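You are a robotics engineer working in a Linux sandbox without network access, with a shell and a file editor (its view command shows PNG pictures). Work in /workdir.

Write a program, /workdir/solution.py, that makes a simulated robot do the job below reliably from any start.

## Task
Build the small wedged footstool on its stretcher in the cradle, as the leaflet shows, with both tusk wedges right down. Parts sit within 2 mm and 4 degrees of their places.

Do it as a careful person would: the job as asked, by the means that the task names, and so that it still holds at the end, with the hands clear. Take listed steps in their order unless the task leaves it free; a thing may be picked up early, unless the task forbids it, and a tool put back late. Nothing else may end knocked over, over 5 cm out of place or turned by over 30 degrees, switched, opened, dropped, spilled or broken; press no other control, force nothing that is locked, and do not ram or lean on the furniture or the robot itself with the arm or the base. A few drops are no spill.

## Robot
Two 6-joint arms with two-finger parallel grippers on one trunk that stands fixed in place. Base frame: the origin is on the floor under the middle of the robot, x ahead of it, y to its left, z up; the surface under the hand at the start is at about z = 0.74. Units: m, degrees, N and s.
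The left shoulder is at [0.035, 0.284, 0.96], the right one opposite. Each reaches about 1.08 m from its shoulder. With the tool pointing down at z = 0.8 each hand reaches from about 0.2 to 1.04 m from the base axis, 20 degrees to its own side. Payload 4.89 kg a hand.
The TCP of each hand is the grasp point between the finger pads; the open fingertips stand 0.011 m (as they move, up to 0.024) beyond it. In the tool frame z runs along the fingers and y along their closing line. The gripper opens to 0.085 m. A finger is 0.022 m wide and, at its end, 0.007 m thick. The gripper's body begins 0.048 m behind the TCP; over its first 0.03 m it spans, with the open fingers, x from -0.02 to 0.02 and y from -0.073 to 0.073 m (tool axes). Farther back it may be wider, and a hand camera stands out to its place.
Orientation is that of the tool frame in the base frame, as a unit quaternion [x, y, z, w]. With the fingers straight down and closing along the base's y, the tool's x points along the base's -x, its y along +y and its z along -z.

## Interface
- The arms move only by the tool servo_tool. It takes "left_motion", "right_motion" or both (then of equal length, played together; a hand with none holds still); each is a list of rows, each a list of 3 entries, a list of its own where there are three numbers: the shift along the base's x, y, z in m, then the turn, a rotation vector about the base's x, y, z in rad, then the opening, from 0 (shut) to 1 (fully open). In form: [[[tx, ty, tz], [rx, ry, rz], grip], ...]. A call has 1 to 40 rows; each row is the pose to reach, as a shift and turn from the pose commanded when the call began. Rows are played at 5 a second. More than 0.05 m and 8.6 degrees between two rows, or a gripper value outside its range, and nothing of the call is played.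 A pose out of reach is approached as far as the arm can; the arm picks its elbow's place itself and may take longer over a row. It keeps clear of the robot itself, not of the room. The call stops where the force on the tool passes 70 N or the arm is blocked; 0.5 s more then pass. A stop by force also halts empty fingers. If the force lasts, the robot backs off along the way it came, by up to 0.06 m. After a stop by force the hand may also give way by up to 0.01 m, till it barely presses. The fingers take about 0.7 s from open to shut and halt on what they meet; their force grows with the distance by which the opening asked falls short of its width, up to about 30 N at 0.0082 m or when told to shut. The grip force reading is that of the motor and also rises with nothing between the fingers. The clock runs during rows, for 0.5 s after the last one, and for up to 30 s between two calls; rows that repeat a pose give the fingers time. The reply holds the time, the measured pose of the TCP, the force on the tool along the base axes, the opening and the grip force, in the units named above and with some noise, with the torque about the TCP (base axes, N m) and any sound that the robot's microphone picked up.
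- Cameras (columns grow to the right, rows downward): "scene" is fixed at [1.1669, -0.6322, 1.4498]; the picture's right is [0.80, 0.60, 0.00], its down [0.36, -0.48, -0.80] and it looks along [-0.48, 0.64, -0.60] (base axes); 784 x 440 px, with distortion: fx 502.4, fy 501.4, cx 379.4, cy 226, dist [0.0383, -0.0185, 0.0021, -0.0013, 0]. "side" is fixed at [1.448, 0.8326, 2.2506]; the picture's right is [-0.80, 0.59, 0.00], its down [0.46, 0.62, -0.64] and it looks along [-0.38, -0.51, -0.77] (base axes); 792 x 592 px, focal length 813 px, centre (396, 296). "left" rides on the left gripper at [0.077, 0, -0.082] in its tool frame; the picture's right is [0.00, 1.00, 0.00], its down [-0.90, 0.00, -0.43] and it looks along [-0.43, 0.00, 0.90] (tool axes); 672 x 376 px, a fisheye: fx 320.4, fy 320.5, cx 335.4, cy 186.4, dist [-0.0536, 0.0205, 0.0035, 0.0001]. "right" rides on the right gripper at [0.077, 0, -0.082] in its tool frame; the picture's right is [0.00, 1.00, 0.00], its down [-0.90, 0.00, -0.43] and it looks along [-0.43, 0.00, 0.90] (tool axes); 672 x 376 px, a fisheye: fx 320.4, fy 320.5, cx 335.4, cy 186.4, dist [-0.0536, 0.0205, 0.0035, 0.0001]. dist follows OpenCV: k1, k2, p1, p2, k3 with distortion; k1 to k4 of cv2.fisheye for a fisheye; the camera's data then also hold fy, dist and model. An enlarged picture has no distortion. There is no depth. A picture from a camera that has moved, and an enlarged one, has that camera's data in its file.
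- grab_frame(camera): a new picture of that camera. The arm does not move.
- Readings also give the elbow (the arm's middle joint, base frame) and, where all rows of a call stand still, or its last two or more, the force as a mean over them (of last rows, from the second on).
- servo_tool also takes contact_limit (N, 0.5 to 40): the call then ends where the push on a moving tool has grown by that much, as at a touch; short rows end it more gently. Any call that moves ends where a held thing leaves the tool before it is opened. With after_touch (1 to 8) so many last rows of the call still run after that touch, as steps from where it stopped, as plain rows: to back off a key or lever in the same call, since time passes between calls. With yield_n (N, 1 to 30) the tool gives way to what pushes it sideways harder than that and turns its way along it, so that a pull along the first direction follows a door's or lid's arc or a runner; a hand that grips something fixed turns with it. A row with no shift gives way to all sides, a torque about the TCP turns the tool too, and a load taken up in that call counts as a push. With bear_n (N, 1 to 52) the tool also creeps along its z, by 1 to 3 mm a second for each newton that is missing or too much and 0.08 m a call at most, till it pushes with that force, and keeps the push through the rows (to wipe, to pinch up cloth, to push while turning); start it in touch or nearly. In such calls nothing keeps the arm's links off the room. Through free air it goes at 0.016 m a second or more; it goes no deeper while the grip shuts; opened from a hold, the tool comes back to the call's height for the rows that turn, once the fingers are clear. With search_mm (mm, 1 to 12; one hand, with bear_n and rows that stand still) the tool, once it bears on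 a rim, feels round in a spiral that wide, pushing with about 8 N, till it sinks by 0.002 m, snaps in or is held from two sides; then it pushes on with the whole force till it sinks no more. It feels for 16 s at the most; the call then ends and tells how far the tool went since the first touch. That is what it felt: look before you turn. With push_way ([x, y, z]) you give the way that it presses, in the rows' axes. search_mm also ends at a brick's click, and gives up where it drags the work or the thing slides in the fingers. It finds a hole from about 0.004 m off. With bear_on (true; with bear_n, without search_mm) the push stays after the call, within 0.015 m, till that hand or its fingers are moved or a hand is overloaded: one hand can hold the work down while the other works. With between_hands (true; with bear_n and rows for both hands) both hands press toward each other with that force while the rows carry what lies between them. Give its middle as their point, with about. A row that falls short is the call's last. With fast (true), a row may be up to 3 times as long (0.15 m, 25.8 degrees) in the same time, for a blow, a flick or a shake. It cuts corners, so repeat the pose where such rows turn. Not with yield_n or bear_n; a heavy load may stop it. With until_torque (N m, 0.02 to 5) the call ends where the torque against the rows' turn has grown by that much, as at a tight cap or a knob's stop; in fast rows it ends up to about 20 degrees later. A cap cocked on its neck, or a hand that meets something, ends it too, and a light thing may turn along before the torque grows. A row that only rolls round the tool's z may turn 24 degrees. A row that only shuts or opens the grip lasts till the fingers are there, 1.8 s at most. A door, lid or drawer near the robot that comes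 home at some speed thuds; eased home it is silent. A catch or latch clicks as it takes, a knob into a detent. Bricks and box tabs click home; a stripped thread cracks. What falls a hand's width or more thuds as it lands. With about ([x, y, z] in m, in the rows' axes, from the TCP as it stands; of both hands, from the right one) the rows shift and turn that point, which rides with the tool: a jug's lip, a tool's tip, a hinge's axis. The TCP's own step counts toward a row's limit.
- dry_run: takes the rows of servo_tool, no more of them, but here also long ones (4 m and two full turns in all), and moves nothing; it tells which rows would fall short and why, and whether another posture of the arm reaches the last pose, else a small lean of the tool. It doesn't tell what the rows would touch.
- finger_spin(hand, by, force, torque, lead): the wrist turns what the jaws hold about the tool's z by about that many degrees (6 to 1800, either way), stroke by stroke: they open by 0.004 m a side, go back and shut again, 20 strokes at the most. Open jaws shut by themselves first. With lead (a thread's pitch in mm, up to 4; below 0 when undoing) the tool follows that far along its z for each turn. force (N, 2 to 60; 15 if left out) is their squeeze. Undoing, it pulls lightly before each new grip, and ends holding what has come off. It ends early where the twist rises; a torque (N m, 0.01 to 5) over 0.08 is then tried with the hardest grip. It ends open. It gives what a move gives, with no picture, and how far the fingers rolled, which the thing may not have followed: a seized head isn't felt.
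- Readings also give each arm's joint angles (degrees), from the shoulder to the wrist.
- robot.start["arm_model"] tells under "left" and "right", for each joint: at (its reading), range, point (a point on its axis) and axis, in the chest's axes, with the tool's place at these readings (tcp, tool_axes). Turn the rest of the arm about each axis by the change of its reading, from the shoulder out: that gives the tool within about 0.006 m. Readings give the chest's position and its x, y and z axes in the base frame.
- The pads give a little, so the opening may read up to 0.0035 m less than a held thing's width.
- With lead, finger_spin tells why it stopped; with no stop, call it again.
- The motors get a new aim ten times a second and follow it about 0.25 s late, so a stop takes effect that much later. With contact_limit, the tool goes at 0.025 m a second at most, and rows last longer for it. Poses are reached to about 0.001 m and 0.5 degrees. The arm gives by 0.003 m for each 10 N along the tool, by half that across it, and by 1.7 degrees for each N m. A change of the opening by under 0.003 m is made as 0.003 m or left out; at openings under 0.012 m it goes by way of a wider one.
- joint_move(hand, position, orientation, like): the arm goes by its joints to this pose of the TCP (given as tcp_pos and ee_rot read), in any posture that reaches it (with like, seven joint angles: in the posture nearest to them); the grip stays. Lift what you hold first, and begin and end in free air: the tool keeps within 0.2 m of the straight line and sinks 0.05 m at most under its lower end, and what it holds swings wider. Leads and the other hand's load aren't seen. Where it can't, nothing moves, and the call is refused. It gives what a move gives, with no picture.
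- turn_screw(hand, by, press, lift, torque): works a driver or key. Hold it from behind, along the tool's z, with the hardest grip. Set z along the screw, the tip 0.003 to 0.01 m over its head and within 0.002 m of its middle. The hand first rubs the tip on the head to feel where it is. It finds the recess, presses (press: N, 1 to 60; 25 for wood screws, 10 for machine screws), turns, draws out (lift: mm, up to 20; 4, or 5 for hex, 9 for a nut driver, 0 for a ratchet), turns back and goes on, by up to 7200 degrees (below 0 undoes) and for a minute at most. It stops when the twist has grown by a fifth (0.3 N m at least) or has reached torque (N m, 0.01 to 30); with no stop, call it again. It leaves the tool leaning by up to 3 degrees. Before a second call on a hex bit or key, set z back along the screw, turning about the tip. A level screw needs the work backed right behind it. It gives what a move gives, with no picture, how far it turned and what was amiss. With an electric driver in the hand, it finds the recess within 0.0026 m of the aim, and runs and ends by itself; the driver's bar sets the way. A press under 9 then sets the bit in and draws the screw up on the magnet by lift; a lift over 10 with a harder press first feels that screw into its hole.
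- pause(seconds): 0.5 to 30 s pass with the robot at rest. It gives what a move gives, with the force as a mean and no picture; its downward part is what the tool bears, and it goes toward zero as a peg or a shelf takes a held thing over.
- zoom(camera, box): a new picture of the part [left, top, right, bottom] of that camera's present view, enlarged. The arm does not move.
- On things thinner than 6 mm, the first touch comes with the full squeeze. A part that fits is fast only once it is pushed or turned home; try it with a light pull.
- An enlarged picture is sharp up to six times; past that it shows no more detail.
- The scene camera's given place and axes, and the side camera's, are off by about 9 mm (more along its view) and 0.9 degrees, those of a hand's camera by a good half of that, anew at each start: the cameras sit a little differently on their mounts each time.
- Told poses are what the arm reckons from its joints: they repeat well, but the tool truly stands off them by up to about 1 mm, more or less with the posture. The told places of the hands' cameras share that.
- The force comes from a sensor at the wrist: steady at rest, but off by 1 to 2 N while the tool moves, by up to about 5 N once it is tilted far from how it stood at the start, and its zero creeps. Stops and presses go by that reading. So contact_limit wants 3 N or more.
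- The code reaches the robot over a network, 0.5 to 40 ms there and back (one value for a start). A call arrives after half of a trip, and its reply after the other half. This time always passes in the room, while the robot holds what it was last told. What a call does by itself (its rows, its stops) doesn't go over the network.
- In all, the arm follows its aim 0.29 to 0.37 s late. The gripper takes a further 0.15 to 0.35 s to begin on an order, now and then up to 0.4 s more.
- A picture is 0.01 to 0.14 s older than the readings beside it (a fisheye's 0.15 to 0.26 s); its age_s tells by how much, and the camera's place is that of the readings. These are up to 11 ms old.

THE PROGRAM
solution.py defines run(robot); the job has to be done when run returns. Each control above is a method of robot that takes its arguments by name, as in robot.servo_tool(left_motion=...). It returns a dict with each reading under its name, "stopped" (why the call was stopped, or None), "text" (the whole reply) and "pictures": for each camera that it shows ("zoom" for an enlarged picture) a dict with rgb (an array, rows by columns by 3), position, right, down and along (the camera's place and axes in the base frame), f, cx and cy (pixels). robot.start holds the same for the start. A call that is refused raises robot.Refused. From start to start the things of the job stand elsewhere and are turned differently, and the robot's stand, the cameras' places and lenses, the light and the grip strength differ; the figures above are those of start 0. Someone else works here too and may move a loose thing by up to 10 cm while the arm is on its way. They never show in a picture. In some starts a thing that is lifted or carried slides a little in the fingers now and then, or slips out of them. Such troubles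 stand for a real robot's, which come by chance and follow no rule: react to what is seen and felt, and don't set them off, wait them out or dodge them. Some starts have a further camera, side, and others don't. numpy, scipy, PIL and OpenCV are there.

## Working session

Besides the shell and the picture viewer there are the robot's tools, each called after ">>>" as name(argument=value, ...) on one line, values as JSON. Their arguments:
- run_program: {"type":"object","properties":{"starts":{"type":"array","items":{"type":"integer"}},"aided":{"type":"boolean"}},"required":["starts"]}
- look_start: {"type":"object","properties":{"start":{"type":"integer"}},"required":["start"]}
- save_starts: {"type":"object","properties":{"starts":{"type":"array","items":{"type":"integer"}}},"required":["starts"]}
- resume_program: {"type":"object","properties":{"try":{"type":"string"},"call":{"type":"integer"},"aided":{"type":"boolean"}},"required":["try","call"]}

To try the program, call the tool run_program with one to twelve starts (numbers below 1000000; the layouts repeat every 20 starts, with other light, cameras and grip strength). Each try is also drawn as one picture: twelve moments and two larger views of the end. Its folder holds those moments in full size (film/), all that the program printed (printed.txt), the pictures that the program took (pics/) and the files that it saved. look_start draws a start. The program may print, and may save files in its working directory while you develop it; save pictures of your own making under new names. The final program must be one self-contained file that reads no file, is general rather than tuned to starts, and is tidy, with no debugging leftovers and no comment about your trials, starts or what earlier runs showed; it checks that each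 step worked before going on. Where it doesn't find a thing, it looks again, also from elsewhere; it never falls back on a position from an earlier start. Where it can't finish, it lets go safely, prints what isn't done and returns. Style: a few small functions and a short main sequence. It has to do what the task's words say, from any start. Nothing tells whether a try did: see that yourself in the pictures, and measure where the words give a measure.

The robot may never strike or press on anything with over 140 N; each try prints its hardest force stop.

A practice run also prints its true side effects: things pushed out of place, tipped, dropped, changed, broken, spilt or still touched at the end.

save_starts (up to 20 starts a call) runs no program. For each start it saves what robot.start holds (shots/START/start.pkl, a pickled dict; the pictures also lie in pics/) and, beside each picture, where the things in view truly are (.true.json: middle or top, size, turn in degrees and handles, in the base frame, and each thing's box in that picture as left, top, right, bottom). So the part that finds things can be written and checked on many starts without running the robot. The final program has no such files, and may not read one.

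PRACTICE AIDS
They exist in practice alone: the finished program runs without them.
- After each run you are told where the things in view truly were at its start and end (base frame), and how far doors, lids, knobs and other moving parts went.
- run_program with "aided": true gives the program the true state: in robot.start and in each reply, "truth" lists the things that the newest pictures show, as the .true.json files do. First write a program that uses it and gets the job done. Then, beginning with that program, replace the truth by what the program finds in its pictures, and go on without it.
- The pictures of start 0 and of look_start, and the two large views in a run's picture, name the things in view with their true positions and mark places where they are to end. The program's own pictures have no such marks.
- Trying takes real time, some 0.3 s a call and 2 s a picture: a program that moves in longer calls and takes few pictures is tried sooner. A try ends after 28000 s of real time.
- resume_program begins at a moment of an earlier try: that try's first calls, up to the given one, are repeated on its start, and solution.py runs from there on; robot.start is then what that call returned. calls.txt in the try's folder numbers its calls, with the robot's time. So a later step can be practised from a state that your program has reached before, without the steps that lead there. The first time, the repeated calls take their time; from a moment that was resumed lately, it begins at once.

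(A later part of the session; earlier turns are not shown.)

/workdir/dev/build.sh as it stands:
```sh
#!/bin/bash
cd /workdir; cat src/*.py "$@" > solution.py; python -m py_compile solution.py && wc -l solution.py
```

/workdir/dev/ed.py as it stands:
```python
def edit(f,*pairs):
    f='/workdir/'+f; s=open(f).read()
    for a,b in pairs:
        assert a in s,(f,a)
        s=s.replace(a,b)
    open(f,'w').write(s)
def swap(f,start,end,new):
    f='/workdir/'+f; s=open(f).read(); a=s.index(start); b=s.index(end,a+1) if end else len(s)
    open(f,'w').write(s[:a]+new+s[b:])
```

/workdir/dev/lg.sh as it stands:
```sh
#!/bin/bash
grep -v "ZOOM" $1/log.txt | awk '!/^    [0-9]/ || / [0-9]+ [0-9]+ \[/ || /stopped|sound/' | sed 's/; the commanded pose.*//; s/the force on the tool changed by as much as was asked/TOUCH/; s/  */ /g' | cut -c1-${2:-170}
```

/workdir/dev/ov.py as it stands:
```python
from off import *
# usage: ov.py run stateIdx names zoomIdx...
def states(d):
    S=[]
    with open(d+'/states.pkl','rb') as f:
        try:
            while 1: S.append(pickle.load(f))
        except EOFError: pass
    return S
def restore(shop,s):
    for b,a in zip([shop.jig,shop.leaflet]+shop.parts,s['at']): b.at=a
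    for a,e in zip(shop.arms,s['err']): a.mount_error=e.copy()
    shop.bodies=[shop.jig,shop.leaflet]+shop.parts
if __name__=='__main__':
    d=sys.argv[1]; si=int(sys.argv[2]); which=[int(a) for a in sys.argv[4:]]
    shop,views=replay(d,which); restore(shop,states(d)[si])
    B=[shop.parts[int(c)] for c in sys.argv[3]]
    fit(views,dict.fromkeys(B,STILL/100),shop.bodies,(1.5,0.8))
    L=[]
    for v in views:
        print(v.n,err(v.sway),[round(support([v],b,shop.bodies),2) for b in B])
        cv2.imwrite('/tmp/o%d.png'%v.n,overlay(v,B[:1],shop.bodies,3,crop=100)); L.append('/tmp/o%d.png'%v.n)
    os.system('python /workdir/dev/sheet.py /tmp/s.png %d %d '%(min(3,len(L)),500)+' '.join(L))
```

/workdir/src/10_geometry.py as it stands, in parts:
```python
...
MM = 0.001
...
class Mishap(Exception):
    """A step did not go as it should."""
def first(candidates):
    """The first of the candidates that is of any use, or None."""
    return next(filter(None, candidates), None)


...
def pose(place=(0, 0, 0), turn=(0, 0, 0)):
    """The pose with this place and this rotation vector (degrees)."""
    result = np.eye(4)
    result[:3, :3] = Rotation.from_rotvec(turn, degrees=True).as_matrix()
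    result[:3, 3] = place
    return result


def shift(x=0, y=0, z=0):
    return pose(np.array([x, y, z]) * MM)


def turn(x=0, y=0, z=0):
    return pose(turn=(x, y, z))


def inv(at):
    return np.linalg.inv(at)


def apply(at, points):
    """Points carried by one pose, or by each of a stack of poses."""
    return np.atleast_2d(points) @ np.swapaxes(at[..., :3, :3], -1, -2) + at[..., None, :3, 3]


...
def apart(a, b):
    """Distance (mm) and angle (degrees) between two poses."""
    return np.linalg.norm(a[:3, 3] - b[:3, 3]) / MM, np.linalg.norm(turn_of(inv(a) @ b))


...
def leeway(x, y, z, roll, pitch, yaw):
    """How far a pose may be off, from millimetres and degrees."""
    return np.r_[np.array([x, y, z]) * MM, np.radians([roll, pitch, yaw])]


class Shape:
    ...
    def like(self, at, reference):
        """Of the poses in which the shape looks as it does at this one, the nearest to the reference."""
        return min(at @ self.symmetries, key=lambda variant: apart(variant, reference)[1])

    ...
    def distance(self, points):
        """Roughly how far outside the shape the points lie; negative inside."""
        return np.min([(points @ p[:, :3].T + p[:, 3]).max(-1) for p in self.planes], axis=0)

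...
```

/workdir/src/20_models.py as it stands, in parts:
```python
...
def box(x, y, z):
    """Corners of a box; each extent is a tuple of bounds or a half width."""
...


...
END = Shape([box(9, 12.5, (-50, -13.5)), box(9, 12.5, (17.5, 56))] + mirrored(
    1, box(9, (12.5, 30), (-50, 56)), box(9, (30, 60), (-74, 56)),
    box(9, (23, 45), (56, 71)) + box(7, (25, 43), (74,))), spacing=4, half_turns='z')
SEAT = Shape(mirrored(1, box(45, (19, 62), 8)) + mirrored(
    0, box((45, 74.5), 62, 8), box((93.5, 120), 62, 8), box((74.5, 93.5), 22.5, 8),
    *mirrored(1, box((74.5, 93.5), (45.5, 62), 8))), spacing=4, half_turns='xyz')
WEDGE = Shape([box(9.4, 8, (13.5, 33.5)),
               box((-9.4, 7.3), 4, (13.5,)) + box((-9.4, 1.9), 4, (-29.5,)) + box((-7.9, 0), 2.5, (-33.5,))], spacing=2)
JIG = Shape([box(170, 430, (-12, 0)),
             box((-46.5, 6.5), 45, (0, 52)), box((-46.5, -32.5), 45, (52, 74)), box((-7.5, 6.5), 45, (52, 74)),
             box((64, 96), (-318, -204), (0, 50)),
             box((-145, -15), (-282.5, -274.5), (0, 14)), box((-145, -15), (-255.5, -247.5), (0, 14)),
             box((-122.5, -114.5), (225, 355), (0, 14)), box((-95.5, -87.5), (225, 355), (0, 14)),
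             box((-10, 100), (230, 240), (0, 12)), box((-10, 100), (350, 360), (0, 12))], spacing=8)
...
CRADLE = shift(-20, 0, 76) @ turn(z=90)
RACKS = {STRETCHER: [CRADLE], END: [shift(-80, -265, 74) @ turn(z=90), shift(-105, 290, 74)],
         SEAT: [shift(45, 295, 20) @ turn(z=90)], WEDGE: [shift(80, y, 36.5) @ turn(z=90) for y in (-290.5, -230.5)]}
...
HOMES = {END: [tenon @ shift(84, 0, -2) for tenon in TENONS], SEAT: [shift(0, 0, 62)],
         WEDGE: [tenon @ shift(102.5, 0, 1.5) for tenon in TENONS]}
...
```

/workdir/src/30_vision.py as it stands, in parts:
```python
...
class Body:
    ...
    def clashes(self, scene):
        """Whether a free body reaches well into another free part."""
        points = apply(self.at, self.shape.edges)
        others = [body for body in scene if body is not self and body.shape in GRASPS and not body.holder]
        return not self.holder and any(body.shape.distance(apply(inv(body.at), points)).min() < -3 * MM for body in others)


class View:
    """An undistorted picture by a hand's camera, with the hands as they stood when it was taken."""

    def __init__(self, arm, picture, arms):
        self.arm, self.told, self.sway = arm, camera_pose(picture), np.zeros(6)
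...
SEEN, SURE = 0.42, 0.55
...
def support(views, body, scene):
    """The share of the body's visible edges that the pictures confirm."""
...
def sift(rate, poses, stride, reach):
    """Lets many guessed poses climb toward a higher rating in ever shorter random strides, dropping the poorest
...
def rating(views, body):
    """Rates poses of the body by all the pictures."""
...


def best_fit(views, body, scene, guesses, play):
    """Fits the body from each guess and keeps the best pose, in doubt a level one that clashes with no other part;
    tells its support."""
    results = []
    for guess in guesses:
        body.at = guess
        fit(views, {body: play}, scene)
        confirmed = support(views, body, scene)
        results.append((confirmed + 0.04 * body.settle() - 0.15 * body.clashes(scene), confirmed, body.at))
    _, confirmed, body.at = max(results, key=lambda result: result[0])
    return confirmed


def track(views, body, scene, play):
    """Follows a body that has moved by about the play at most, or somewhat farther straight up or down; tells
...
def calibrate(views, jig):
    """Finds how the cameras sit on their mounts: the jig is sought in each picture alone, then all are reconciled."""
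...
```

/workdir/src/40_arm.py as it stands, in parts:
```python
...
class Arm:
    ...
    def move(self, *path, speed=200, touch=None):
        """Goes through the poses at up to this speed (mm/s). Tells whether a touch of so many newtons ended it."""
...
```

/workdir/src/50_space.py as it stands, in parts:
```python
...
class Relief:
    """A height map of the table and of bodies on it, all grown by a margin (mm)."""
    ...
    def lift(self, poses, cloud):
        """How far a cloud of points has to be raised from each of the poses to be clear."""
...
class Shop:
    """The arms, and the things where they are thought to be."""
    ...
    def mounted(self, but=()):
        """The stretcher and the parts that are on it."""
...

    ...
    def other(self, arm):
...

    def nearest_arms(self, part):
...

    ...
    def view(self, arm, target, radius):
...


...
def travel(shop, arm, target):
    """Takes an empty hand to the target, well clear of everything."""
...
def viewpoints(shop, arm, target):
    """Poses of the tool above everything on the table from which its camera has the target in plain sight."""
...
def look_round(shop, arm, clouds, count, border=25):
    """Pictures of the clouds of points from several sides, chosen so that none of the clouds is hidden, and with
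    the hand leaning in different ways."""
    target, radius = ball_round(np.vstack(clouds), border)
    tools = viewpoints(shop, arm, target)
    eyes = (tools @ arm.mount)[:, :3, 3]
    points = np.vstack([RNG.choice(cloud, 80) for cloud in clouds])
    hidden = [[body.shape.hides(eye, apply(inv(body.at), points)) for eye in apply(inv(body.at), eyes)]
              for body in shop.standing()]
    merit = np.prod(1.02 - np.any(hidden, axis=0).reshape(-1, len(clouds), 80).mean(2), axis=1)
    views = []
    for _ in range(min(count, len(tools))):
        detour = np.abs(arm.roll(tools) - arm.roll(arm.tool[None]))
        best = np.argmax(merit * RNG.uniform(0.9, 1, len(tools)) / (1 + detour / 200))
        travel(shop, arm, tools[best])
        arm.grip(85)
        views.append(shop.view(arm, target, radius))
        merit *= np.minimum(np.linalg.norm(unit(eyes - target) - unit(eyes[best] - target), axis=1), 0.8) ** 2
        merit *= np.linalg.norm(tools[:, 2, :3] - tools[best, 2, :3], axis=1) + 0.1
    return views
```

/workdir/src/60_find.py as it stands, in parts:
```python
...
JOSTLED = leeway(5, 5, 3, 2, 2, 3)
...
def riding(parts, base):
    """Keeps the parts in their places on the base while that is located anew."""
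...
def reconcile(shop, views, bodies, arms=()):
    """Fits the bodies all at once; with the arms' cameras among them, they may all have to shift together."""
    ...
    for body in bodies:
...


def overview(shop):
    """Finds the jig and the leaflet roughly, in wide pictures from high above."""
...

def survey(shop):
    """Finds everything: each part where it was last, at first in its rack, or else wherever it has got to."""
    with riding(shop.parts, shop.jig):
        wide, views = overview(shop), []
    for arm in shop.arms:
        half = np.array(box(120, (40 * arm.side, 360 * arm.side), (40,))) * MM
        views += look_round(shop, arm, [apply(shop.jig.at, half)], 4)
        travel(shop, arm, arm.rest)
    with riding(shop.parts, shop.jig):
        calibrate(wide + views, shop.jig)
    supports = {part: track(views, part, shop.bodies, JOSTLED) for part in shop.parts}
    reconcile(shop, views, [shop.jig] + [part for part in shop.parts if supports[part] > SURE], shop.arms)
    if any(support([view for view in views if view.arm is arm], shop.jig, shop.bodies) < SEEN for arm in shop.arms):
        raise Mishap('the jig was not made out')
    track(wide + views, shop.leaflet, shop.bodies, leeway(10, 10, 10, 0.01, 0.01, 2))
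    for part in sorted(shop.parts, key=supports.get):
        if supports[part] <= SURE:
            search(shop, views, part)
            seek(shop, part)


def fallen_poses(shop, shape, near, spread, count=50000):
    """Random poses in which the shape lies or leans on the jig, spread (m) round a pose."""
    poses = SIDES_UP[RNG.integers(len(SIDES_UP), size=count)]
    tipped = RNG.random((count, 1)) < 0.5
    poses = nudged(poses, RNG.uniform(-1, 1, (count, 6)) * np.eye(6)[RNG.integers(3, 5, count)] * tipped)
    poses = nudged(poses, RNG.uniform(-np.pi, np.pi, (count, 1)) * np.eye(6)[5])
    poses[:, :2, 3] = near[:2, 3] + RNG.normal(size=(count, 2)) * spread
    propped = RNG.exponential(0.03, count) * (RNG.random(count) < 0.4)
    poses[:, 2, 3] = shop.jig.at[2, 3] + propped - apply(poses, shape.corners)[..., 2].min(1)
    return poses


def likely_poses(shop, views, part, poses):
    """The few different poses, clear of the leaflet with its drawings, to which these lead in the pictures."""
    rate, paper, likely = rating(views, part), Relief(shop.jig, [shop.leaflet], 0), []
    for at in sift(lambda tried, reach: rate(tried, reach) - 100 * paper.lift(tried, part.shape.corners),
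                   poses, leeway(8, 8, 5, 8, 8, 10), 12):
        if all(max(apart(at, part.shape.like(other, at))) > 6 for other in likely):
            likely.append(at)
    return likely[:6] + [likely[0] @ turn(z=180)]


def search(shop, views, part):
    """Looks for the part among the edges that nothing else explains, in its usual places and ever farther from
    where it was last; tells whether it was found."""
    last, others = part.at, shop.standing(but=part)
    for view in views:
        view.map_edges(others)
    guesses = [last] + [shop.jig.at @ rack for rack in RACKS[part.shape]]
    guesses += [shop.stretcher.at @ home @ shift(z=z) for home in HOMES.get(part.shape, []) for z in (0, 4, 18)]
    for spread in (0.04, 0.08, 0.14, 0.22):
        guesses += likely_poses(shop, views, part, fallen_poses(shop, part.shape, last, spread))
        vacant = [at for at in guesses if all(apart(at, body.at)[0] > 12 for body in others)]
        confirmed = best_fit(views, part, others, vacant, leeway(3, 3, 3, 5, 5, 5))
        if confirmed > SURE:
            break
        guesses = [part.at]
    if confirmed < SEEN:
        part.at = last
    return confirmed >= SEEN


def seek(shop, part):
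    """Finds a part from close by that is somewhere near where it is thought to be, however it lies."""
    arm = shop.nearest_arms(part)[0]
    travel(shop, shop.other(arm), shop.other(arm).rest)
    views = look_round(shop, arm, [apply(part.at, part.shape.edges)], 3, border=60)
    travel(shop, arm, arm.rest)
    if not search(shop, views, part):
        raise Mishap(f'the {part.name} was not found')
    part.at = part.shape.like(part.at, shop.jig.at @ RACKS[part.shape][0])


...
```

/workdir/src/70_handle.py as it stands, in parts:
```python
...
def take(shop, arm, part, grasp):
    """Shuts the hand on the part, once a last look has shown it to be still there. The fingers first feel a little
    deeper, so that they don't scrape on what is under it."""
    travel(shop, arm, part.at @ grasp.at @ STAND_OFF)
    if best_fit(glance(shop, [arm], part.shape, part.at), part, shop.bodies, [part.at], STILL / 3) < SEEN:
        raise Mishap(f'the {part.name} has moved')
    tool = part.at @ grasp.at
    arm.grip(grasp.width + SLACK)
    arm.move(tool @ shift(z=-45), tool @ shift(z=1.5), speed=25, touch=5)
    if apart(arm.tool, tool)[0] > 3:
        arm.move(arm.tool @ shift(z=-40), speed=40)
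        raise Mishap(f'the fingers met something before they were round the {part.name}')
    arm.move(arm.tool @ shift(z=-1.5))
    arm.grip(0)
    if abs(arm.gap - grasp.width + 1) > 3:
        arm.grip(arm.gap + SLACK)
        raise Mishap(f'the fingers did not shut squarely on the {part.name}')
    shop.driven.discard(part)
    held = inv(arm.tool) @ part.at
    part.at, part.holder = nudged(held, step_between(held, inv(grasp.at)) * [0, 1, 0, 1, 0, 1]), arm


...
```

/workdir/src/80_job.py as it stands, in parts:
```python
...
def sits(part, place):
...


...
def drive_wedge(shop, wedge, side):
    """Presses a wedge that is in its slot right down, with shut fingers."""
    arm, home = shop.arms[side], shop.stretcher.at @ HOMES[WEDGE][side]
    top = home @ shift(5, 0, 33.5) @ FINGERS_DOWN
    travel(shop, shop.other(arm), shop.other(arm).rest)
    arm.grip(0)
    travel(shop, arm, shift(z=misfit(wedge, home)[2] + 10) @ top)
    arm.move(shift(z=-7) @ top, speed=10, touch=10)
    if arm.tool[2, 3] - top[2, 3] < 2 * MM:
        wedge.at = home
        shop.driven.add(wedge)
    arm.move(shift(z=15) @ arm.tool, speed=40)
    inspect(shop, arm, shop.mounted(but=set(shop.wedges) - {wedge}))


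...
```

```bash
cd /workdir; for r in runs/017_* runs/018_* runs/020_*; do echo -n "$r: "; tac $r/log.txt | awk '/^> inspect/{exit} /fit/{printf "%s %s | ", $2, $5}'; echo; done; grep -h "^!!" runs/01[78]_*/log.txt runs/020*/log.txt | sed 's/;.*//' | grep -v "DROP\|time" | sort | uniq -c | sort -rn; cat dev/stats.py
```

```text
runs/017_start32: seat 0.85 | end 0.77 | end 0.80 | stretcher 0.54 | 
runs/017_start35: seat 0.85 | end 0.71 | end 0.75 | stretcher 0.60 | 
runs/017_start43: seat 0.83 | end 0.70 | end 0.72 | stretcher 0.56 | 
runs/017_start45: seat 0.82 | end 0.71 | end 0.72 | stretcher 0.58 | 
runs/017_start47: seat 0.82 | end 0.72 | end 0.73 | stretcher 0.60 | 
runs/017_start49: seat 0.77 | end 0.72 | end 0.75 | stretcher 0.56 | 
runs/017_start50: seat 0.80 | end 0.77 | end 0.78 | stretcher 0.61 | 
runs/017_start52: seat 0.82 | end 0.70 | end 0.78 | stretcher 0.56 | 
runs/017_start61: seat 0.83 | end 0.75 | end 0.81 | stretcher 0.59 | 
runs/017_start63: seat 0.78 | end 0.74 | end 0.75 | stretcher 0.54 | 
runs/017_start64: seat 0.78 | end 0.68 | end 0.72 | stretcher 0.62 | 
runs/017_start84: seat 0.79 | end 0.69 | end 0.72 | stretcher 0.59 | 
runs/018_start0: seat 0.79 | end 0.74 | end 0.72 | stretcher 0.60 | 
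runs/018_start1: seat 0.79 | end 0.69 | end 0.72 | stretcher 0.55 | 
runs/018_start11: seat 0.79 | end 0.72 | end 0.76 | stretcher 0.59 | 
runs/018_start13: seat 0.77 | end 0.67 | end 0.71 | stretcher 0.49 | 
runs/018_start2: seat 0.76 | end 0.62 | end 0.72 | stretcher 0.60 | 
runs/018_start3: seat 0.82 | end 0.72 | end 0.72 | stretcher 0.56 | 
runs/018_start4: leaflet 0.73 | wedge 0.70 | wedge 0.77 | seat 0.85 | end 0.80 | end 0.77 | stretcher 0.65 | leaflet 0.72 | wedge 0.68 | wedge 0.77 | seat 0.82 | end 0.78 | end 0.77 | stretcher 0.67 | leaflet 0.72 | wedge 0.71 | wedge 0.77 | seat 0.82 | end 0.78 | end 0.77 | stretcher 0.69 | leaflet 0.73 | wedge 0.65 | wedge 0.77 | seat 0.85 | end 0.80 | end 0.76 | stretcher 0.63 | leaflet 0.71 | wedge 0.70 | wedge 0.68 | seat 0.84 | end 0.78 | end 0.76 | stretcher 0.65 | leaflet 0.72 | wedge 0.69 | wedge 0.77 | seat 0.84 | end 0.78 | end 0.77 | stretcher 0.68 | leaflet 0.67 | wedge 0.70 | wedge 0.76 | seat 0.82 | end 0.78 | end 0.77 | stretcher 0.68 | leaflet 0.71 | wedge 0.69 | wedge 0.69 | seat 0.84 | end 0.77 | end 0.76 | stretcher 0.64 | wedge 0.60 | wedge 0.70 | wedge 0.52 | leaflet 0.72 | wedge 0.19 | wedge 0.78 | seat 0.84 | end 0.78 | end 0.77 | stretcher 0.64 | wedge 0.80 | wedge 0.84 | 
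runs/018_start5: seat 0.72 | end 0.66 | end 0.69 | stretcher 0.58 | 
runs/018_start6: seat 0.83 | end 0.67 | end 0.67 | stretcher 0.56 | 
runs/018_start7: seat 0.71 | end 0.67 | end 0.71 | stretcher 0.56 | 
runs/018_start8: seat 0.77 | end 0.70 | end 0.73 | stretcher 0.50 | 
runs/018_start9: seat 0.78 | end 0.73 | end 0.73 | stretcher 0.60 | 
runs/020_start0: seat 0.70 | end 0.67 | end 0.74 | stretcher 0.55 | 
runs/020_start1: seat 0.74 | end 0.69 | end 0.74 | stretcher 0.48 | 
runs/020_start11: seat 0.74 | end 0.69 | end 0.76 | stretcher 0.53 | 
runs/020_start13: seat 0.79 | end 0.64 | end 0.73 | stretcher 0.56 | 
runs/020_start2: seat 0.75 | end 0.65 | end 0.67 | stretcher 0.61 | 
runs/020_start3: seat 0.86 | end 0.72 | end 0.73 | stretcher 0.62 | 
runs/020_start4: seat 0.80 | end 0.74 | end 0.77 | stretcher 0.57 | 
runs/020_start5: leaflet 0.74 | wedge 0.79 | wedge 0.81 | seat 0.83 | end 0.75 | end 0.71 | stretcher 0.63 | leaflet 0.79 | wedge 0.66 | wedge 0.66 | seat 0.81 | end 0.70 | end 0.70 | stretcher 0.62 | leaflet 0.77 | wedge 0.82 | wedge 0.84 | seat 0.80 | end 0.69 | end 0.67 | stretcher 0.66 | leaflet 0.77 | wedge 0.85 | wedge 0.83 | seat 0.82 | end 0.70 | end 0.70 | stretcher 0.69 | leaflet 0.73 | wedge 0.84 | wedge 0.82 | seat 0.82 | end 0.70 | end 0.71 | stretcher 0.66 | leaflet 0.72 | wedge 0.80 | wedge 0.82 | seat 0.83 | end 0.70 | end 0.70 | stretcher 0.64 | leaflet 0.76 | wedge 0.79 | wedge 0.80 | seat 0.83 | end 0.76 | end 0.71 | stretcher 0.62 | leaflet 0.74 | wedge 0.79 | wedge 0.81 | seat 0.83 | end 0.75 | end 0.71 | stretcher 0.64 | end 0.73 | end 0.67 | leaflet 0.72 | wedge 0.79 | wedge 0.81 | seat 0.80 | end 0.14 | end 0.72 | stretcher 0.63 | end sup | end 0.74 | end 0.71 | 
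runs/020_start6: seat 0.78 | end 0.69 | end 0.78 | stretcher 0.56 | 
runs/020_start7: seat 0.73 | end 0.68 | end 0.74 | stretcher 0.57 | 
runs/020_start8: seat 0.78 | end 0.69 | end 0.78 | stretcher 0.51 | 
runs/020_start9: seat 0.77 | end 0.72 | end 0.72 | stretcher 0.60 | 
     34 !! The footstool is built.
     10 !! Mishap: the wedge cannot be reached where it lies
     10 !! Mishap: the held thing left the tool
      9 !! Mishap: the end cannot be reached where it lies
      3 !! Mishap: the right hand was held up
      2 !! Mishap: the seat is not in the hand as it should be
      2 !! Mishap: the fingers met something before they were round the wedge
      2 !! Mishap: the end is not in the hand as it should be
      2 !! Mishap: stopped in row 4 (right hand): the held thing left the tool
      2 !! Mishap: stopped in row 22 (right hand): the held thing left the tool
      1 !! Not done: the wedges, the seat
      1 !! Not done: the ends, the wedges, the seat
      1 !! Mishap: the wedge is not where it should be
      1 !! Mishap: the wedge does not go to its place
      1 !! Mishap: the fingers did not shut squarely on the wedge
      1 !! Mishap: stopped in row 6 (right hand): the held thing left the tool
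      1 !! Mishap: stopped in row 17 (right hand): the held thing left the tool
      1 !! Mishap: stopped in row 12 (right hand): the held thing left the tool
      1 !! Mishap: stopped in row 11 (right hand): the held thing left the tool
      1 !! Mishap: stopped in row 10 (right hand): the held thing left the tool
import re,sys,glob,numpy as np,collections
S=collections.defaultdict(list); bad=[]
for d in sys.argv[1:]:
    ctx=''
    for l in open(d+'/log.txt'):
        if l.startswith('> '):
            c=l.split()[1]
            if c=='overview': c='survey'
            ctx=c
        m=re.match(r'\s+fit (\w+) (held)? ?(\d+) sup ([\d.]+) .*err \[(.*?)\]',l)
        if m:
            e=np.array(m[5].split(),float)
            if np.linalg.norm(e)<5: S[m[1],ctx].append((float(m[4]),*e))
            else: bad.append((d[-8:],ctx,m[1],m[4],e))
for k in sorted(S):
    a=np.array(S[k]); print(k,len(a),'sup min %.2f p5 %.2f med %.2f'%(a[:,0].min(),np.percentile(a[:,0],5),np.median(a[:,0])),'err rms',np.sqrt((a[:,1:]**2).mean(0)).round(1),'max',np.abs(a[:,1:]).max(0))
for b in bad: print(*b)
```

```bash
cd /workdir; dev/lg.sh runs/022_start1 200 | sed -n '150,260p' | cut -c1-150; cat runs/022_start1/printed.txt | head -12; cat dev/c2.py; cat dev/around.sh
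```

```text
> search stretcher
 fit stretcher 9 sup 0.52 moved [-76.5 -12.2 75.6 -56.9 10. -84.7] 
 fit stretcher 8 sup 0.56 moved [-2.2 7.5 2. -1.2 0. -1.5] 
< search True 2.4s
> search seat
 fit seat 12 sup 0.67 moved [-1.2 0.9 -1.3 -1. 0. 0.2] err [ 1.4 -0.4 1.1] true [0.79, 0.06, 0.89] yaw 90.0 tilt 0
< search True 6.5s
> seek seat
> search seat
 fit seat 12 sup 0.51 moved [ 1. -0.2 0.3 -0. -0. -0.4] err [ 2.4 -0.6 1.4] true [0.79, 0.06, 0.89] yaw 90.0 tilt 0
 fit seat 8 sup 0.51 moved [-0. -0.1 0.1 0. -0. -0. ] err [ 2.4 -0.6 1.5] true [0.79, 0.06, 0.89] yaw 90.0 tilt 0
 fit seat 8 sup 0.51 moved [-0. -0. 0. 0. -0. -0.] err [ 2.4 -0.6 1.5] true [0.79, 0.06, 0.89] yaw 90.0 tilt 0
 fit seat 8 sup 0.51 moved [ 0. -0. 0. -0. 0. 0.] err [ 2.4 -0.7 1.5] true [0.79, 0.06, 0.89] yaw 90.0 tilt 0
< search True 11.0s
> search end
 fit end 15 sup 0.49 moved [-1.2 0.1 -1.4 -0. -0. 0.1] err [2.4 0.3 2.3] true [0.79, 0.144, 0.826] yaw 90.0 tilt 1
 fit end 7 sup 0.49 moved [-0. -0.1 -0.3 0. 0. -0.1] err [2.4 0.2 2. ] true [0.79, 0.144, 0.826] yaw 90.0 tilt 1
 fit end 8 sup 0.51 moved [ 0. -0.1 -0.2 0. 0. -0.1] err [2.4 0.1 1.8] true [0.79, 0.144, 0.826] yaw 90.0 tilt 1
 fit end 8 sup 0.62 moved [377. 234.3 -35. 84.9 96.2 67.9] err [379.4 234.4 -33.3] true [0.79, 0.144, 0.826] yaw 90.0 tilt 1
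< search True 20.0s
> seek end
> search end
 fit end 16 sup 0.38 moved [ 25.8 -87.4 25.5 -131.7 -51.3 100. ] err [405.2 147. -7.7] true [0.79, 0.144, 0.826] yaw 90.0 tilt 1
 fit end 8 sup 0.40 moved [ 1.7 -23.8 -2.3 -118.3 -8.7 135.3] err [406.9 123.2 -10. ] true [0.79, 0.144, 0.826] yaw 90.0 tilt 1
 fit end 8 sup 0.40 moved [ 0. -0.2 -0.2 -0.3 0. -0.3] err [406.9 123. -10.2] true [0.79, 0.144, 0.826] yaw 90.0 tilt 1
 fit end 8 sup 0.40 moved [-0.1 -0.2 -0. -0.2 0. -0.2] err [406.9 122.8 -10.2] true [0.79, 0.144, 0.826] yaw 90.0 tilt 1
< search False 8.1s
!! Mishap: the end was not found
> stand_clear
> survey
> overview
 fit stretcher 4 sup 0.18 moved [-0.2 0. -0.1 0. 0.2 -0.3] 
 fit end 4 sup 0.69 moved [ 2.6 -21.8 -3. 2.4 0.3 6. ] err [383.8 211.1 -35.5] true [0.79, 0.144, 0.826] yaw 90.0 tilt 1
 fit end 4 sup 0.66 moved [ 0.1 -0.1 0.2 -0.3 0. 0.4] err [ 2.4 -1. -0. ] true [0.789, -0.025, 0.826] yaw 90.0 tilt 0
 fit seat 4 sup 0.61 moved [-0.2 0.4 0.2 -0.3 0. 0.3] err [ 3.4 -1.6 1. ] true [0.79, 0.06, 0.89] yaw 90.0 tilt 0
 fit wedge 4 sup 0.74 moved [ 1.1 0.6 0.6 1.3 -2.3 -3.6] err [ 99.7 -178. -61.4] true [0.789, -0.044, 0.829] yaw -90.0 tilt 0
 fit wedge 4 sup 0.38 moved [-4.6 4.4 -0.7 -0.3 0. 0. ] err [-1.7 2.9 5.8] true [0.791, 0.163, 0.83] yaw 90.0 tilt 1
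!! Mishap: the jig was not made out
> stand_clear
> survey
> overview
 fit stretcher 4 sup 0.21 moved [-10. 21. -1.2 -1.9 0.8 -6.2] 
 fit end 4 sup 0.18 moved [-0.5 0.2 -0.1 -0.2 0. 0.1] err [379.7 213.5 -36.5] true [0.79, 0.144, 0.826] yaw 90.0 tilt 1
 fit end 4 sup 0.71 moved [-0.1 -0.1 -0.4 -0. 0. -0.2] err [0.6 0.5 0. ] true [0.789, -0.025, 0.826] yaw 90.0 tilt 0
 fit seat 4 sup 0.75 moved [ 0.2 -0.2 -0.3 -0. 0. 0. ] err [ 0.5 -0.1 0.1] true [0.79, 0.06, 0.89] yaw 90.0 tilt 0
 fit wedge 4 sup 0.80 moved [ 1.5 0.6 -0.3 0.9 -3.3 5.8] err [ 101. -175.3 -60.7] true [0.789, -0.044, 0.829] yaw -90.0 tilt 0
 fit wedge 4 sup 0.50 moved [-0.3 0.4 -6.1 -0.3 0. 0.5] err [ 0.1 -0.6 0.3] true [0.791, 0.163, 0.83] yaw 90.0 tilt 1
 fit leaflet 4 sup 0.79 moved [-1.7 -0.5 3. 0. 0. 0.5] err [ 0.7 0.5 -129.7] true [0.522, 0.07, 0.873] yaw 90.0 tilt 0
> search end
 fit end 16 sup 0.29 moved [ 18.7 -67.6 82.6 -100.3 -29.8 -19.5] err [398.9 145.7 46.3] true [0.79, 0.144, 0.826] yaw 90.0 tilt 1
 fit end 8 sup 0.51 moved [-13.6 57.2 -67.3 87.2 8.7 -16.6] err [385.3 202.9 -21. ] true [0.79, 0.144, 0.826] yaw 90.0 tilt 1
 fit end 8 sup 0.51 moved [ 0.2 -0. 0.1 -0.1 -0.1 -0. ] err [385.5 202.9 -20.9] true [0.79, 0.144, 0.826] yaw 90.0 tilt 1
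 fit end 8 sup 0.50 moved [ 0.1 -0. -0. -0. -0. -0. ] err [385.6 202.9 -20.9] true [0.79, 0.144, 0.826] yaw 90.0 tilt 1
< search True 18.6s
> seek end
> search end
 fit end 16 sup 0.30 moved [ 4.8 -88.1 4.4 131.7 -62.5 -102.4] err [390.4 114.8 -16.5] true [0.79, 0.144, 0.826] yaw 90.0 tilt 1
 fit end 8 sup 0.35 moved [-35.9 19.9 56.4 14.1 6.7 14.9] err [354.6 134.6 39.9] true [0.79, 0.144, 0.826] yaw 90.0 tilt 1
 fit end 8 sup 0.35 moved [-0.1 0. 0.2 -0.1 -0. -0.1] err [354.4 134.7 40.1] true [0.79, 0.144, 0.826] yaw 90.0 tilt 1
 fit end 8 sup 0.39 moved [309.3 -78.7 -63.8 -86.1 -24.1 27.5] err [663.8 56. -23.7] true [0.79, 0.144, 0.826] yaw 90.0 tilt 1
< search False 9.3s
!! Mishap: the end was not found
> stand_clear
> survey
> overview
 fit stretcher 4 sup 0.00 moved [ 0. 0. 0. -0. 0. -0.] 
 fit end 4 sup 0.19 moved [ 2.5 -0. -13.7 1.7 -5. 4.9] err [391.7 200.3 -34.6] true [0.79, 0.144, 0.826] yaw 90.0 tilt 1
 fit end 4 sup 0.73 moved [-0.2 -0.1 -0.3 -0. 0. 0.1] err [ 1.3 0.3 -0.2] true [0.789, -0.025, 0.826] yaw 90.0 tilt 0
 fit seat 4 sup 0.60 moved [-0.4 -0.3 0.7 -0. 0. 0. ] err [ 1.7 -0.3 0.8] true [0.79, 0.06, 0.89] yaw 90.0 tilt 0
 fit wedge 4 sup 0.81 moved [-0.4 0.1 0.1 -0.1 0.1 -0. ] err [ 100.9 -176.2 -61.4] true [0.789, -0.044, 0.829] yaw -90.0 tilt 0
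 fit wedge 4 sup 0.36 moved [-0.4 -0.5 1.1 -0. 0. -0.5] err [ 2.1 -1.1 1.3] true [0.791, 0.163, 0.83] yaw 90.0 tilt 1
!! Mishap: the jig was not made out
> stand_clear
> survey
> overview
 fit stretcher 4 sup 0.21 moved [-0.6 0.4 -0.4 -0.1 -0. -0.1] 
 fit end 4 sup 0.64 moved [ -4.4 -2.2 -16.6 -2.4 -9.6 -3.2] err [381.4 200.9 -37.4] true [0.79, 0.144, 0.826] yaw 90.0 tilt 1
 fit end 4 sup 0.67 moved [ 0.2 0. -0.8 -0. 0. 0. ] err [ 0.7 0.4 -0.3] true [0.789, -0.025, 0.826] yaw 90.0 tilt 0
 fit seat 4 sup 0.77 moved [ 0.3 0.1 -0.7 -0. 0. -0. ] err [ 0.6 -0.1 -0.2] true [0.79, 0.06, 0.89] yaw 90.0 tilt 0
 fit wedge 4 sup 0.81 moved [-0.2 0.2 -0.3 -0. -0. -0. ] err [ 101.6 -175.5 -61.5] true [0.789, -0.044, 0.829] yaw -90.0 tilt 0
 fit wedge 4 sup 0.48 moved [ 0.1 0.1 0.3 -0.1 0. 0.2] err [ 0.5 -0.4 0.3] true [0.791, 0.163, 0.83] yaw 90.0 tilt 1
 fit leaflet 4 sup 0.78 moved [-1.3 -2. 2.2 0. 0. 0.7] err [ 0.8 0.2 -129.8] true [0.522, 0.07, 0.873] yaw 90.0 tilt 0
> search stretcher
 fit stretcher 9 sup 0.27 moved [-353.3 57.5 -20.5 -80. 40.6 -37. ] 
 fit stretcher 8 sup 0.27 moved [ 0. -0.4 -0. -0. 0. -0. ] 
 fit stretcher 8 sup 0.37 moved [ 435.6 -153.7 -61.5 94. 2.6 -151.8] 
 fit stretcher 8 sup 0.37 moved [ 0.5 -0.1 -0.5 0.2 -0.4 0.2] 
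< search False 19.8s
> seek stretcher
> search stretcher
Mishap: the end was not found
Mishap: the stretcher was not found
Mishap: the stretcher was not found
Mishap: the stretcher was not found
Mishap: the end was not found
Mishap: the jig was not made out
Mishap: the end was not found
Mishap: the jig was not made out
Traceback (most recent call last):
from ov import *
for d in sorted(glob.glob('../runs/020_*')):
    S=states(d); L=[]; last=None
    for s in S:
        if last is None or np.abs(s['at'][0]-last).max()>1e-9: L.append((s['n'],round(float(s['at'][0][2,3]*1000-752),1)))
        last=s['at'][0]
    print(d[8:],*['%d:%s'%l for l in L],end=' | ')
#!/bin/bash
# around.sh RUN k before after
n=$(grep -n "!!" $1/log.txt | sed -n "$2p" | cut -d: -f1); sed -n "$((n-$3)),$((n+$4))p" $1/log.txt | sed 's/; the commanded pose.*//; s/stops so far[^N]*N//; s/the force on the tool changed by as much as was asked/TOUCH/; s/  */ /g' | cut -c1-170
```

```bash
cd /workdir/dev; cat > /tmp/e.py <<'EOF'
from ed import *
edit('src/30_vision.py',
('''        return not self.holder and any(body.shape.distance(apply(inv(body.at), points)).min() < -3 * MM for body in others)
''','''        return not self.holder and any(body.shape.distance(apply(inv(body.at), points)).min() < -3 * MM for body in others)

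    def sunk(self, scene):
        """Whether a free part has its first solid, which is a wedge's head, inside the jig."""
        core = apply(self.at, self.shape.solids[0].mean(0))
        return not self.holder and any(JIG.distance(apply(inv(body.at), core))[0] < 0 for body in scene if body.shape is JIG)
'''),
('''        confirmed = support(views, body, scene)
''','''        confirmed = 0 if body.sunk(scene) else support(views, body, scene)
'''))
edit('src/50_space.py',
('''    tools = viewpoints(shop, arm, target)
''','''    tools = viewpoints(shop, arm, target)
    if not len(tools):
        raise Mishap(f'the {arm.name} hand has nowhere to look from')
'''))
swap('src/60_find.py','def survey(shop):','def fallen_poses','''def follow(shop, views, parts, least):
    """Tracks the parts, and tells those with less than this support, the most doubtful first. A stretcher that is
    wedged fast stays between its ends, however well the seat hides it."""
    supports = {part: track(views, part, shop.bodies, JOSTLED) for part in parts}
    if len(shop.driven) == 2:
        supports.pop(shop.stretcher, None)
    return [part for part in sorted(supports, key=supports.get) if supports[part] < least]


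def survey(shop):
    """Finds everything: each part where it was last, at first in its rack, or else wherever it has got to."""
    with riding(shop.parts, shop.jig):
        wide, views = overview(shop), []
        for arm in shop.arms:
            half = np.array(box(120, (40 * arm.side, 360 * arm.side), (40,))) * MM
            views += look_round(shop, arm, [apply(shop.jig.at, half)], 4)
            travel(shop, arm, arm.rest)
        calibrate(wide + views, shop.jig)
XXX

''')
EOF
grep -n "TOUCH\|10 \[" <(dev/lg.sh ../runs/020_start0 2>/dev/null || ./lg.sh ../runs/020_start0) | head -0; for r in ../runs/017_* ../runs/020_*; do ./lg.sh $r 200 | grep -A1 "^> drive_wedge" | grep -v "^>\|^--" | awk '{printf "%s ", ($0 ~ /TOUCH/) ? "T" : "-"}'; done
```

```text
T T T T T T T T T T T T T T T T T T T T T T T T T T T T T T T T T T T T T T T T T T T T T T 
```

```bash
cd /workdir/dev; cat > /tmp/e.py <<'EOF'
from ed import *
edit('src/30_vision.py',
('''        return not self.holder and any(body.shape.distance(apply(inv(body.at), points)).min() < -3 * MM for body in others)
''','''        return not self.holder and any(body.depth(points) > 3 * MM for body in others)

    def sunk(self, scene):
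        """Whether a free part has its first solid, which is a wedge's head, inside the jig."""
        core = apply(self.at, self.shape.solids[0].mean(0))
        return not self.holder and any(body.depth(core) > 0 for body in scene if body.shape is JIG)

    def depth(self, points):
        """How far the deepest of the points lies inside a free body."""
        return -self.shape.distance(apply(inv(self.at), points)).min()
'''),
('''        confirmed = support(views, body, scene)
''','''        confirmed = 0 if body.sunk(scene) else support(views, body, scene)
'''))
edit('src/50_space.py',
('''    tools = viewpoints(shop, arm, target)
''','''    tools = viewpoints(shop, arm, target)
    if not len(tools):
        raise Mishap(f'the {arm.name} hand has nowhere to look from')
'''))
swap('src/60_find.py','def survey(shop):','def fallen_poses','''def find_jig(shop):
    """Finds the jig, the leaflet and how the cameras sit; gives close pictures of both halves of the jig."""
    with riding(shop.parts, shop.jig):
        wide, views = overview(shop), []
    for arm in shop.arms:
        half = np.array(box(120, (40 * arm.side, 360 * arm.side), (40,))) * MM
        views += look_round(shop, arm, [apply(shop.jig.at, half)], 4)
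        travel(shop, arm, arm.rest)
    with riding(shop.parts, shop.jig):
        calibrate(wide + views, shop.jig)
    track(wide + views, shop.leaflet, shop.bodies, leeway(10, 10, 10, 0.01, 0.01, 2))
    return views


def follow(shop, views, parts, least):
    """Tracks the parts, and tells those with less than this support, the most doubtful first. A stretcher that is
    wedged fast stays between its ends, however well the seat hides it."""
    supports = {part: track(views, part, shop.bodies, JOSTLED) for part in parts}
    if len(shop.driven) == 2:
        supports.pop(shop.stretcher, None)
    return [part for part in sorted(supports, key=supports.get) if supports[part] < least]


def survey(shop):
    """Finds everything: each part where it was last, at first in its rack, or else wherever it has got to."""
    views, free = find_jig(shop), [part for part in shop.parts if part not in shop.driven]
    with riding(shop.driven, shop.stretcher):
        missing = follow(shop, views, free, SURE)
        reconcile(shop, views, [shop.jig] + [part for part in free if part not in missing], shop.arms)
        if any(support([view for view in views if view.arm is arm], shop.jig, shop.bodies) < SEEN for arm in shop.arms):
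            raise Mishap('the jig was not made out')
        for part in missing:
            last = part.at
            search(shop, views, part)
            seek(shop, part, part.at, last)


''')
swap('src/60_find.py','def likely_poses','def search','''def likely_poses(shop, views, part, poses):
    """The few different poses to which these lead in the pictures: near the jig, and off the leaflet's drawings."""
    rate, paper, likely = rating(views, part), Relief(shop.jig, [shop.leaflet], 0), []

    def merit(tried, reach):
        remote = (np.abs(apply(inv(shop.jig.at), tried[:, :3, 3])[:, :2]) > [0.25, 0.55]).any(1)
        return rate(tried, reach) - 100 * paper.lift(tried, part.shape.corners) - 10 * remote

    for at in sift(merit, poses, leeway(8, 8, 5, 8, 8, 10), 12):
        if all(max(apart(at, part.shape.like(other, at))) > 6 for other in likely):
            likely.append(at)
    return likely[:6] + [likely[0] @ turn(z=180)]


''')
swap('src/60_find.py','def seek',None,'''def seek(shop, part, *poses):
    """Finds a part from close by that is somewhere near one of the poses, however it lies."""
    for at in poses:
        part.at = at
        arm = shop.nearest_arms(part)[0]
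        travel(shop, shop.other(arm), shop.other(arm).rest)
        views = look_round(shop, arm, [apply(at, part.shape.edges)], 3, border=60)
        travel(shop, arm, arm.rest)
        if search(shop, views, part):
            part.at = part.shape.like(part.at, shop.jig.at @ RACKS[part.shape][0])
            return
    raise Mishap(f'the {part.name} was not found')


def inspect(shop, arm, parts, count=3):
    """Looks closely at the parts and notes where they are; what else is on the stretcher is taken to go with it."""
    travel(shop, shop.other(arm), shop.other(arm).rest)
    views = look_round(shop, arm, [apply(part.at, part.shape.edges) for part in parts], count)
    with riding(shop.mounted(but=parts), shop.stretcher):
        missing = follow(shop, views, parts, SEEN)
        if missing:
            raise Mishap(f'the {missing[0].name} is not where it should be')
        reconcile(shop, views, parts)


''')
edit('src/70_handle.py',('    shop.driven.discard(part)\n',''),('    seek(shop, part)\n','    seek(shop, part, part.at)\n'))
edit('src/80_job.py',('''    arm.move(shift(z=-7) @ top, speed=10, touch=10)
    if arm.tool[2, 3] - top[2, 3] < 2 * MM:
        wedge.at = home
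        shop.driven.add(wedge)
    arm.move(shift(z=15) @ arm.tool, speed=40)
    inspect(shop, arm, shop.mounted(but=set(shop.wedges) - {wedge}))
''','''    down = arm.move(shift(z=-7) @ top, speed=10, touch=10) and arm.tool[2, 3] - top[2, 3] < 2 * MM
    if down:
        wedge.at = home
    arm.move(shift(z=15) @ arm.tool, speed=40)
    inspect(shop, arm, shop.mounted(but=set(shop.wedges) - {wedge}))
    if down and sits(wedge, shop.stretcher.at @ HOMES[WEDGE][side]):
        shop.driven.add(wedge)
'''))
EOF
PYTHONPATH=. python /tmp/e.py; cat x_peek.py; cat ov.py | head -40; tail -5 ../runs/018_start1/calls.txt; dev=1; ./br.sh ../runs/018_start2 | head -40; sed -n 160,172p ../runs/018_start2/calls.txt | cut -c1-150
```

```text
def run(robot):
    print(robot.start['text'][:1500])
    shop=Shop(robot)
    for a in shop.arms:
        links,strain=a.posture(a.tool[None]); print(a.name,strain,a.tool[:3,2].round(2),(links[0][::8]*1000).round())
    for c in ('scene','side'):
        try: robot.grab_frame(camera=c)
        except Exception as e: print(e)
from off import *
# usage: ov.py run stateIdx names zoomIdx...
def states(d):
    S=[]
    with open(d+'/states.pkl','rb') as f:
        try:
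            while 1: S.append(pickle.load(f))
        except EOFError: pass
    return S
def restore(shop,s):
    for b,a in zip([shop.jig,shop.leaflet]+shop.parts,s['at']): b.at=a
    for a,e in zip(shop.arms,s['err']): a.mount_error=e.copy()
    shop.bodies=[shop.jig,shop.leaflet]+shop.parts
if __name__=='__main__':
    d=sys.argv[1]; si=int(sys.argv[2]); which=[int(a) for a in sys.argv[4:]]
    shop,views=replay(d,which); restore(shop,states(d)[si])
    B=[shop.parts[int(c)] for c in sys.argv[3]]
    fit(views,dict.fromkeys(B,STILL/100),shop.bodies,(1.5,0.8))
    L=[]
    for v in views:
        print(v.n,err(v.sway),[round(support([v],b,shop.bodies),2) for b in B])
        cv2.imwrite('/tmp/o%d.png'%v.n,overlay(v,B[:1],shop.bodies,3,crop=100)); L.append('/tmp/o%d.png'%v.n)
    os.system('python /workdir/dev/sheet.py /tmp/s.png %d %d '%(min(3,len(L)),500)+' '.join(L))
417 1125.2 s servo_tool
418 1125.2 s zoom
419 1129.4 s servo_tool
420 1129.4 s zoom
421 1135.9 s servo_tool
> take right end grasp([ 0 0 45 127 127 0.] w18 c0)
> set_down right end goal(jig [ -20 -147 74 0 0 90.])
> slide_on end 0
> take right end grasp([ 0 0 54 127 -127 0.] w18 c12)
> take left end grasp([ 0 0 45 127 127 0.] w18 c0)
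> set_down left end goal(jig [-20 148 74 0 0 90.])
> slide_on end 1
> take left end grasp([ 0 0 54 127 127 0.] w18 c0)
> take right wedge grasp([ 5 0 40 180 0 0.] w16 c0)
> set_down right wedge goal(stretcher [104 0 2 0 0 0.])
 397.7 right 22 4 [ 805.7 -140.2 928.9] F [-0.2, -0.1, -0.2] gap 0.0 23.1 heard: thud stopped in row 4 (right 
!! Mishap: stopped in row 4 (right hand): the held thing left the tool
< search True 6.1s
> seek wedge
< search True 2.5s
!! Mishap: the wedge cannot be reached where it lies
< search True 11.9s
> seek end
< search True 3.3s
< search True 25.5s
> seek stretcher
< search True 2.9s
> seek wedge
!! Mishap: the right hand was held up
< search True 5.0s
> seek wedge
< search True 2.1s
> seek wedge
!! Mishap: the right hand was held up
< search True 4.8s
> seek wedge
< search True 2.1s
< search True 20.8s
> seek stretcher
< search True 2.6s
> seek wedge
< search True 2.1s
> seek wedge
< search True 2.2s
> seek wedge
160 383.2 s servo_tool
161 386.6 s servo_tool
162 388.1 s servo_tool
163 396.1 s servo_tool
164 397.7 s servo_tool
165 400.3 s servo_tool
166 405.3 s servo_tool
167 406.3 s servo_tool
168 408.3 s servo_tool
169 410.5 s servo_tool
170 410.5 s zoom
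171 412.3 s servo_tool
172 412.3 s zoom
```

```bash
cd /workdir; cat > dev/mem.py <<'EOF'
# ---- dev: starts with the memory of a finished stool
_init=Shop.__init__
def _init2(s,robot):
    _init(s,robot); s.stretcher.at=CRADLE@shift(-10); F=s.stretcher.at
    for i in (0,1): s.ends[i].at=F@HOMES[END][i]; s.wedges[i].at=F@HOMES[WEDGE][i]
    s.seat.at=F@HOMES[SEAT][0]; s.driven=set(s.wedges)
    s.jig.at=pose([0.81,0.07,0.752])
    for b in s.bodies[1:]: b.at=s.jig.at@b.at
Shop.__init__=_init2
EOF
dev/build.sh dev/rec.py dev/trace.py dev/mem.py
```

```text
1451 solution.py
```

>>> resume_program(try="018_start1", call=421, aided=true)

```text
start 1: the program ran to its end; ended at 1291 s after 56 calls; force stops 0; side effects: none; picture: runs/023_start1/film.png
truly, at the start (base frame, m): stool end middle [0.73, -0.195, 0.826], turned 90.0 degrees; stool end middle [0.705, 0.36, 0.826], turned -180.0 degrees; tusk wedge middle [0.89, -0.22, 0.788], turned 90.0 degrees; tusk wedge middle [0.89, -0.16, 0.788], turned 90.0 degrees; stool seat middle [0.855, 0.365, 0.772], turned 90.0 degrees; footstool leaflet middle [0.522, 0.07, 0.873], turned 90.0 degrees; stool stretcher middle [0.79, 0.07, 0.828], turned 90.0 degrees
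truly, at the end (base frame, m): stool end middle [0.79, -0.016, 0.826], turned 90.0 degrees; stool end middle [0.79, 0.153, 0.826], turned 90.0 degrees; tusk wedge middle [0.79, 0.172, 0.83], turned 90.0 degrees; tusk wedge middle [0.79, -0.035, 0.83], turned -90.0 degrees; stool seat middle [0.79, 0.069, 0.89], turned 90.0 degrees; footstool leaflet middle [0.522, 0.07, 0.873], turned 90.0 degrees
The footstool is built.
time 1290.9 pictures 15 cpu 25
```

```bash
cd /workdir; dev/lg.sh runs/023_start1 200 | head -60; dev/build.sh dev/rec.py dev/trace.py
```

```text
> stand_clear
> survey
> overview
 fit leaflet 4 sup 0.77 moved [ 0. 5.8 -0.5 0. -0. 0.3] err [ 0.7 0.3 -130.7] true [0.522, 0.07, 0.873] yaw 90.0 tilt 0
 fit stretcher 4 sup 0.55 moved [ 0.1 -0.7 -0. 0. 0. -0.4] 
 fit end 4 sup 0.76 moved [-0.8 -0.6 -0.2 0. 0. -0.3] err [ 0.9 0.6 -0.6] true [0.789, -0.025, 0.826] yaw 90.0 tilt 0
 fit end 4 sup 0.69 moved [ 0.3 0. 0.1 0. 0. -0.4] err [ 1. 0.2 -0.4] true [0.79, 0.144, 0.826] yaw 90.0 tilt 1
 fit seat 4 sup 0.83 moved [ 0. -0.3 0.1 0. 0. -0.4] err [ 0.7 -0.1 -0.3] true [0.79, 0.06, 0.89] yaw 90.0 tilt 0
== STEP t 1228.1 str [-10.7 -0. 0.1 0. 0. -0.4]
 end 0 [-0.1 -0.2 0.1 0. 0. 0.1]
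 end 1 [ 0.7 0.4 0. 0. -0. -0. ]
 seat 0 [ 0.3 -0. 0.2 -0. -0. 0.1]
 wedge 0 [-0. -0. -0. 0. -0. 0.]
 wedge 1 [ 0. -0. 0. 0. -0. -0.]
> centre 0
 1252.8 right 9 12 [791.3 -74.5 841.2] F [-0.7, -4.9, -0.4] gap 0.0 23.4
> inspect right [stretcher end end]
 fit stretcher 4 sup 0.54 moved [ 0.5 -1.4 0.2 0. 0. -0.2] err [ 1.1 0.8 -0.1] true [0.79, 0.068, 0.828] yaw 90.0 tilt 0
 fit end 4 sup 0.80 moved [ 0. -2.3 0.1 -0. 0. -0.4] err [ 0.5 -0.1 -0.1] true [0.79, -0.016, 0.826] yaw 90.0 tilt 1
 fit end 4 sup 0.75 moved [ 0.9 -1.6 0.3 -0. 0. -0.2] err [1.2 0.3 0. ] true [0.79, 0.153, 0.826] yaw 90.0 tilt 1
 fit seat 4 sup 0.80 moved [ 0.3 -0.9 0.2 -0. 0. -0.2] err [1. 0.6 0.2] true [0.79, 0.069, 0.89] yaw 90.0 tilt 0
== STEP t 1279.7 str [-1.4 -0.4 0.1 0. -0. -0.3]
 end 0 [ 0.9 -0.3 0.1 -0. -0. 0. ]
 end 1 [ 0.5 0.4 0.2 0. 0. -0. ]
 seat 0 [ 0.9 0.1 0.3 -0. 0. 0.1]
 wedge 0 [-0. -0. -0. 0. -0. 0.]
 wedge 1 [ 0. -0. 0. 0. -0. 0.]
> stand_clear
!! The footstool is built.
!! time 1290.9 pictures 15 cpu 25
1442 solution.py
```

>>> resume_program(try="018_start2", call=168, aided=true)

```text
start 2: the program ran to its end; ended at 2061 s after 561 calls; force stops 0; side effects: none; picture: runs/024_start2/film.png
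truly, at the start (base frame, m): stool end middle [0.68, -0.295, 0.826], turned 90.0 degrees; stool end middle [0.655, 0.26, 0.826], turned -180.0 degrees; tusk wedge middle [0.84, -0.32, 0.788], turned 90.0 degrees; tusk wedge middle [0.84, -0.26, 0.788], turned 90.0 degrees; stool seat middle [0.805, 0.265, 0.772], turned 90.0 degrees; footstool leaflet middle [0.473, -0.008, 0.873], turned 90.0 degrees; stool stretcher middle [0.74, -0.03, 0.828], turned 90.0 degrees
truly, at the end (base frame, m): stool end middle [0.74, -0.115, 0.826], turned 90.0 degrees; stool end middle [0.74, 0.054, 0.826], turned -90.0 degrees; tusk wedge middle [0.739, -0.133, 0.83], turned -90.0 degrees; tusk wedge middle [0.74, 0.073, 0.829], turned 90.0 degrees; stool seat middle [0.74, -0.03, 0.89], turned 90.0 degrees
Mishap: the wedge cannot be reached where it lies
Mishap: the wedge cannot be reached where it lies
Mishap: stopped in row 20 (right hand): the held thing left the tool; the commanded pose is now the measured one
The footstool is built.
time 2061.5 pictures 168 cpu 408
```

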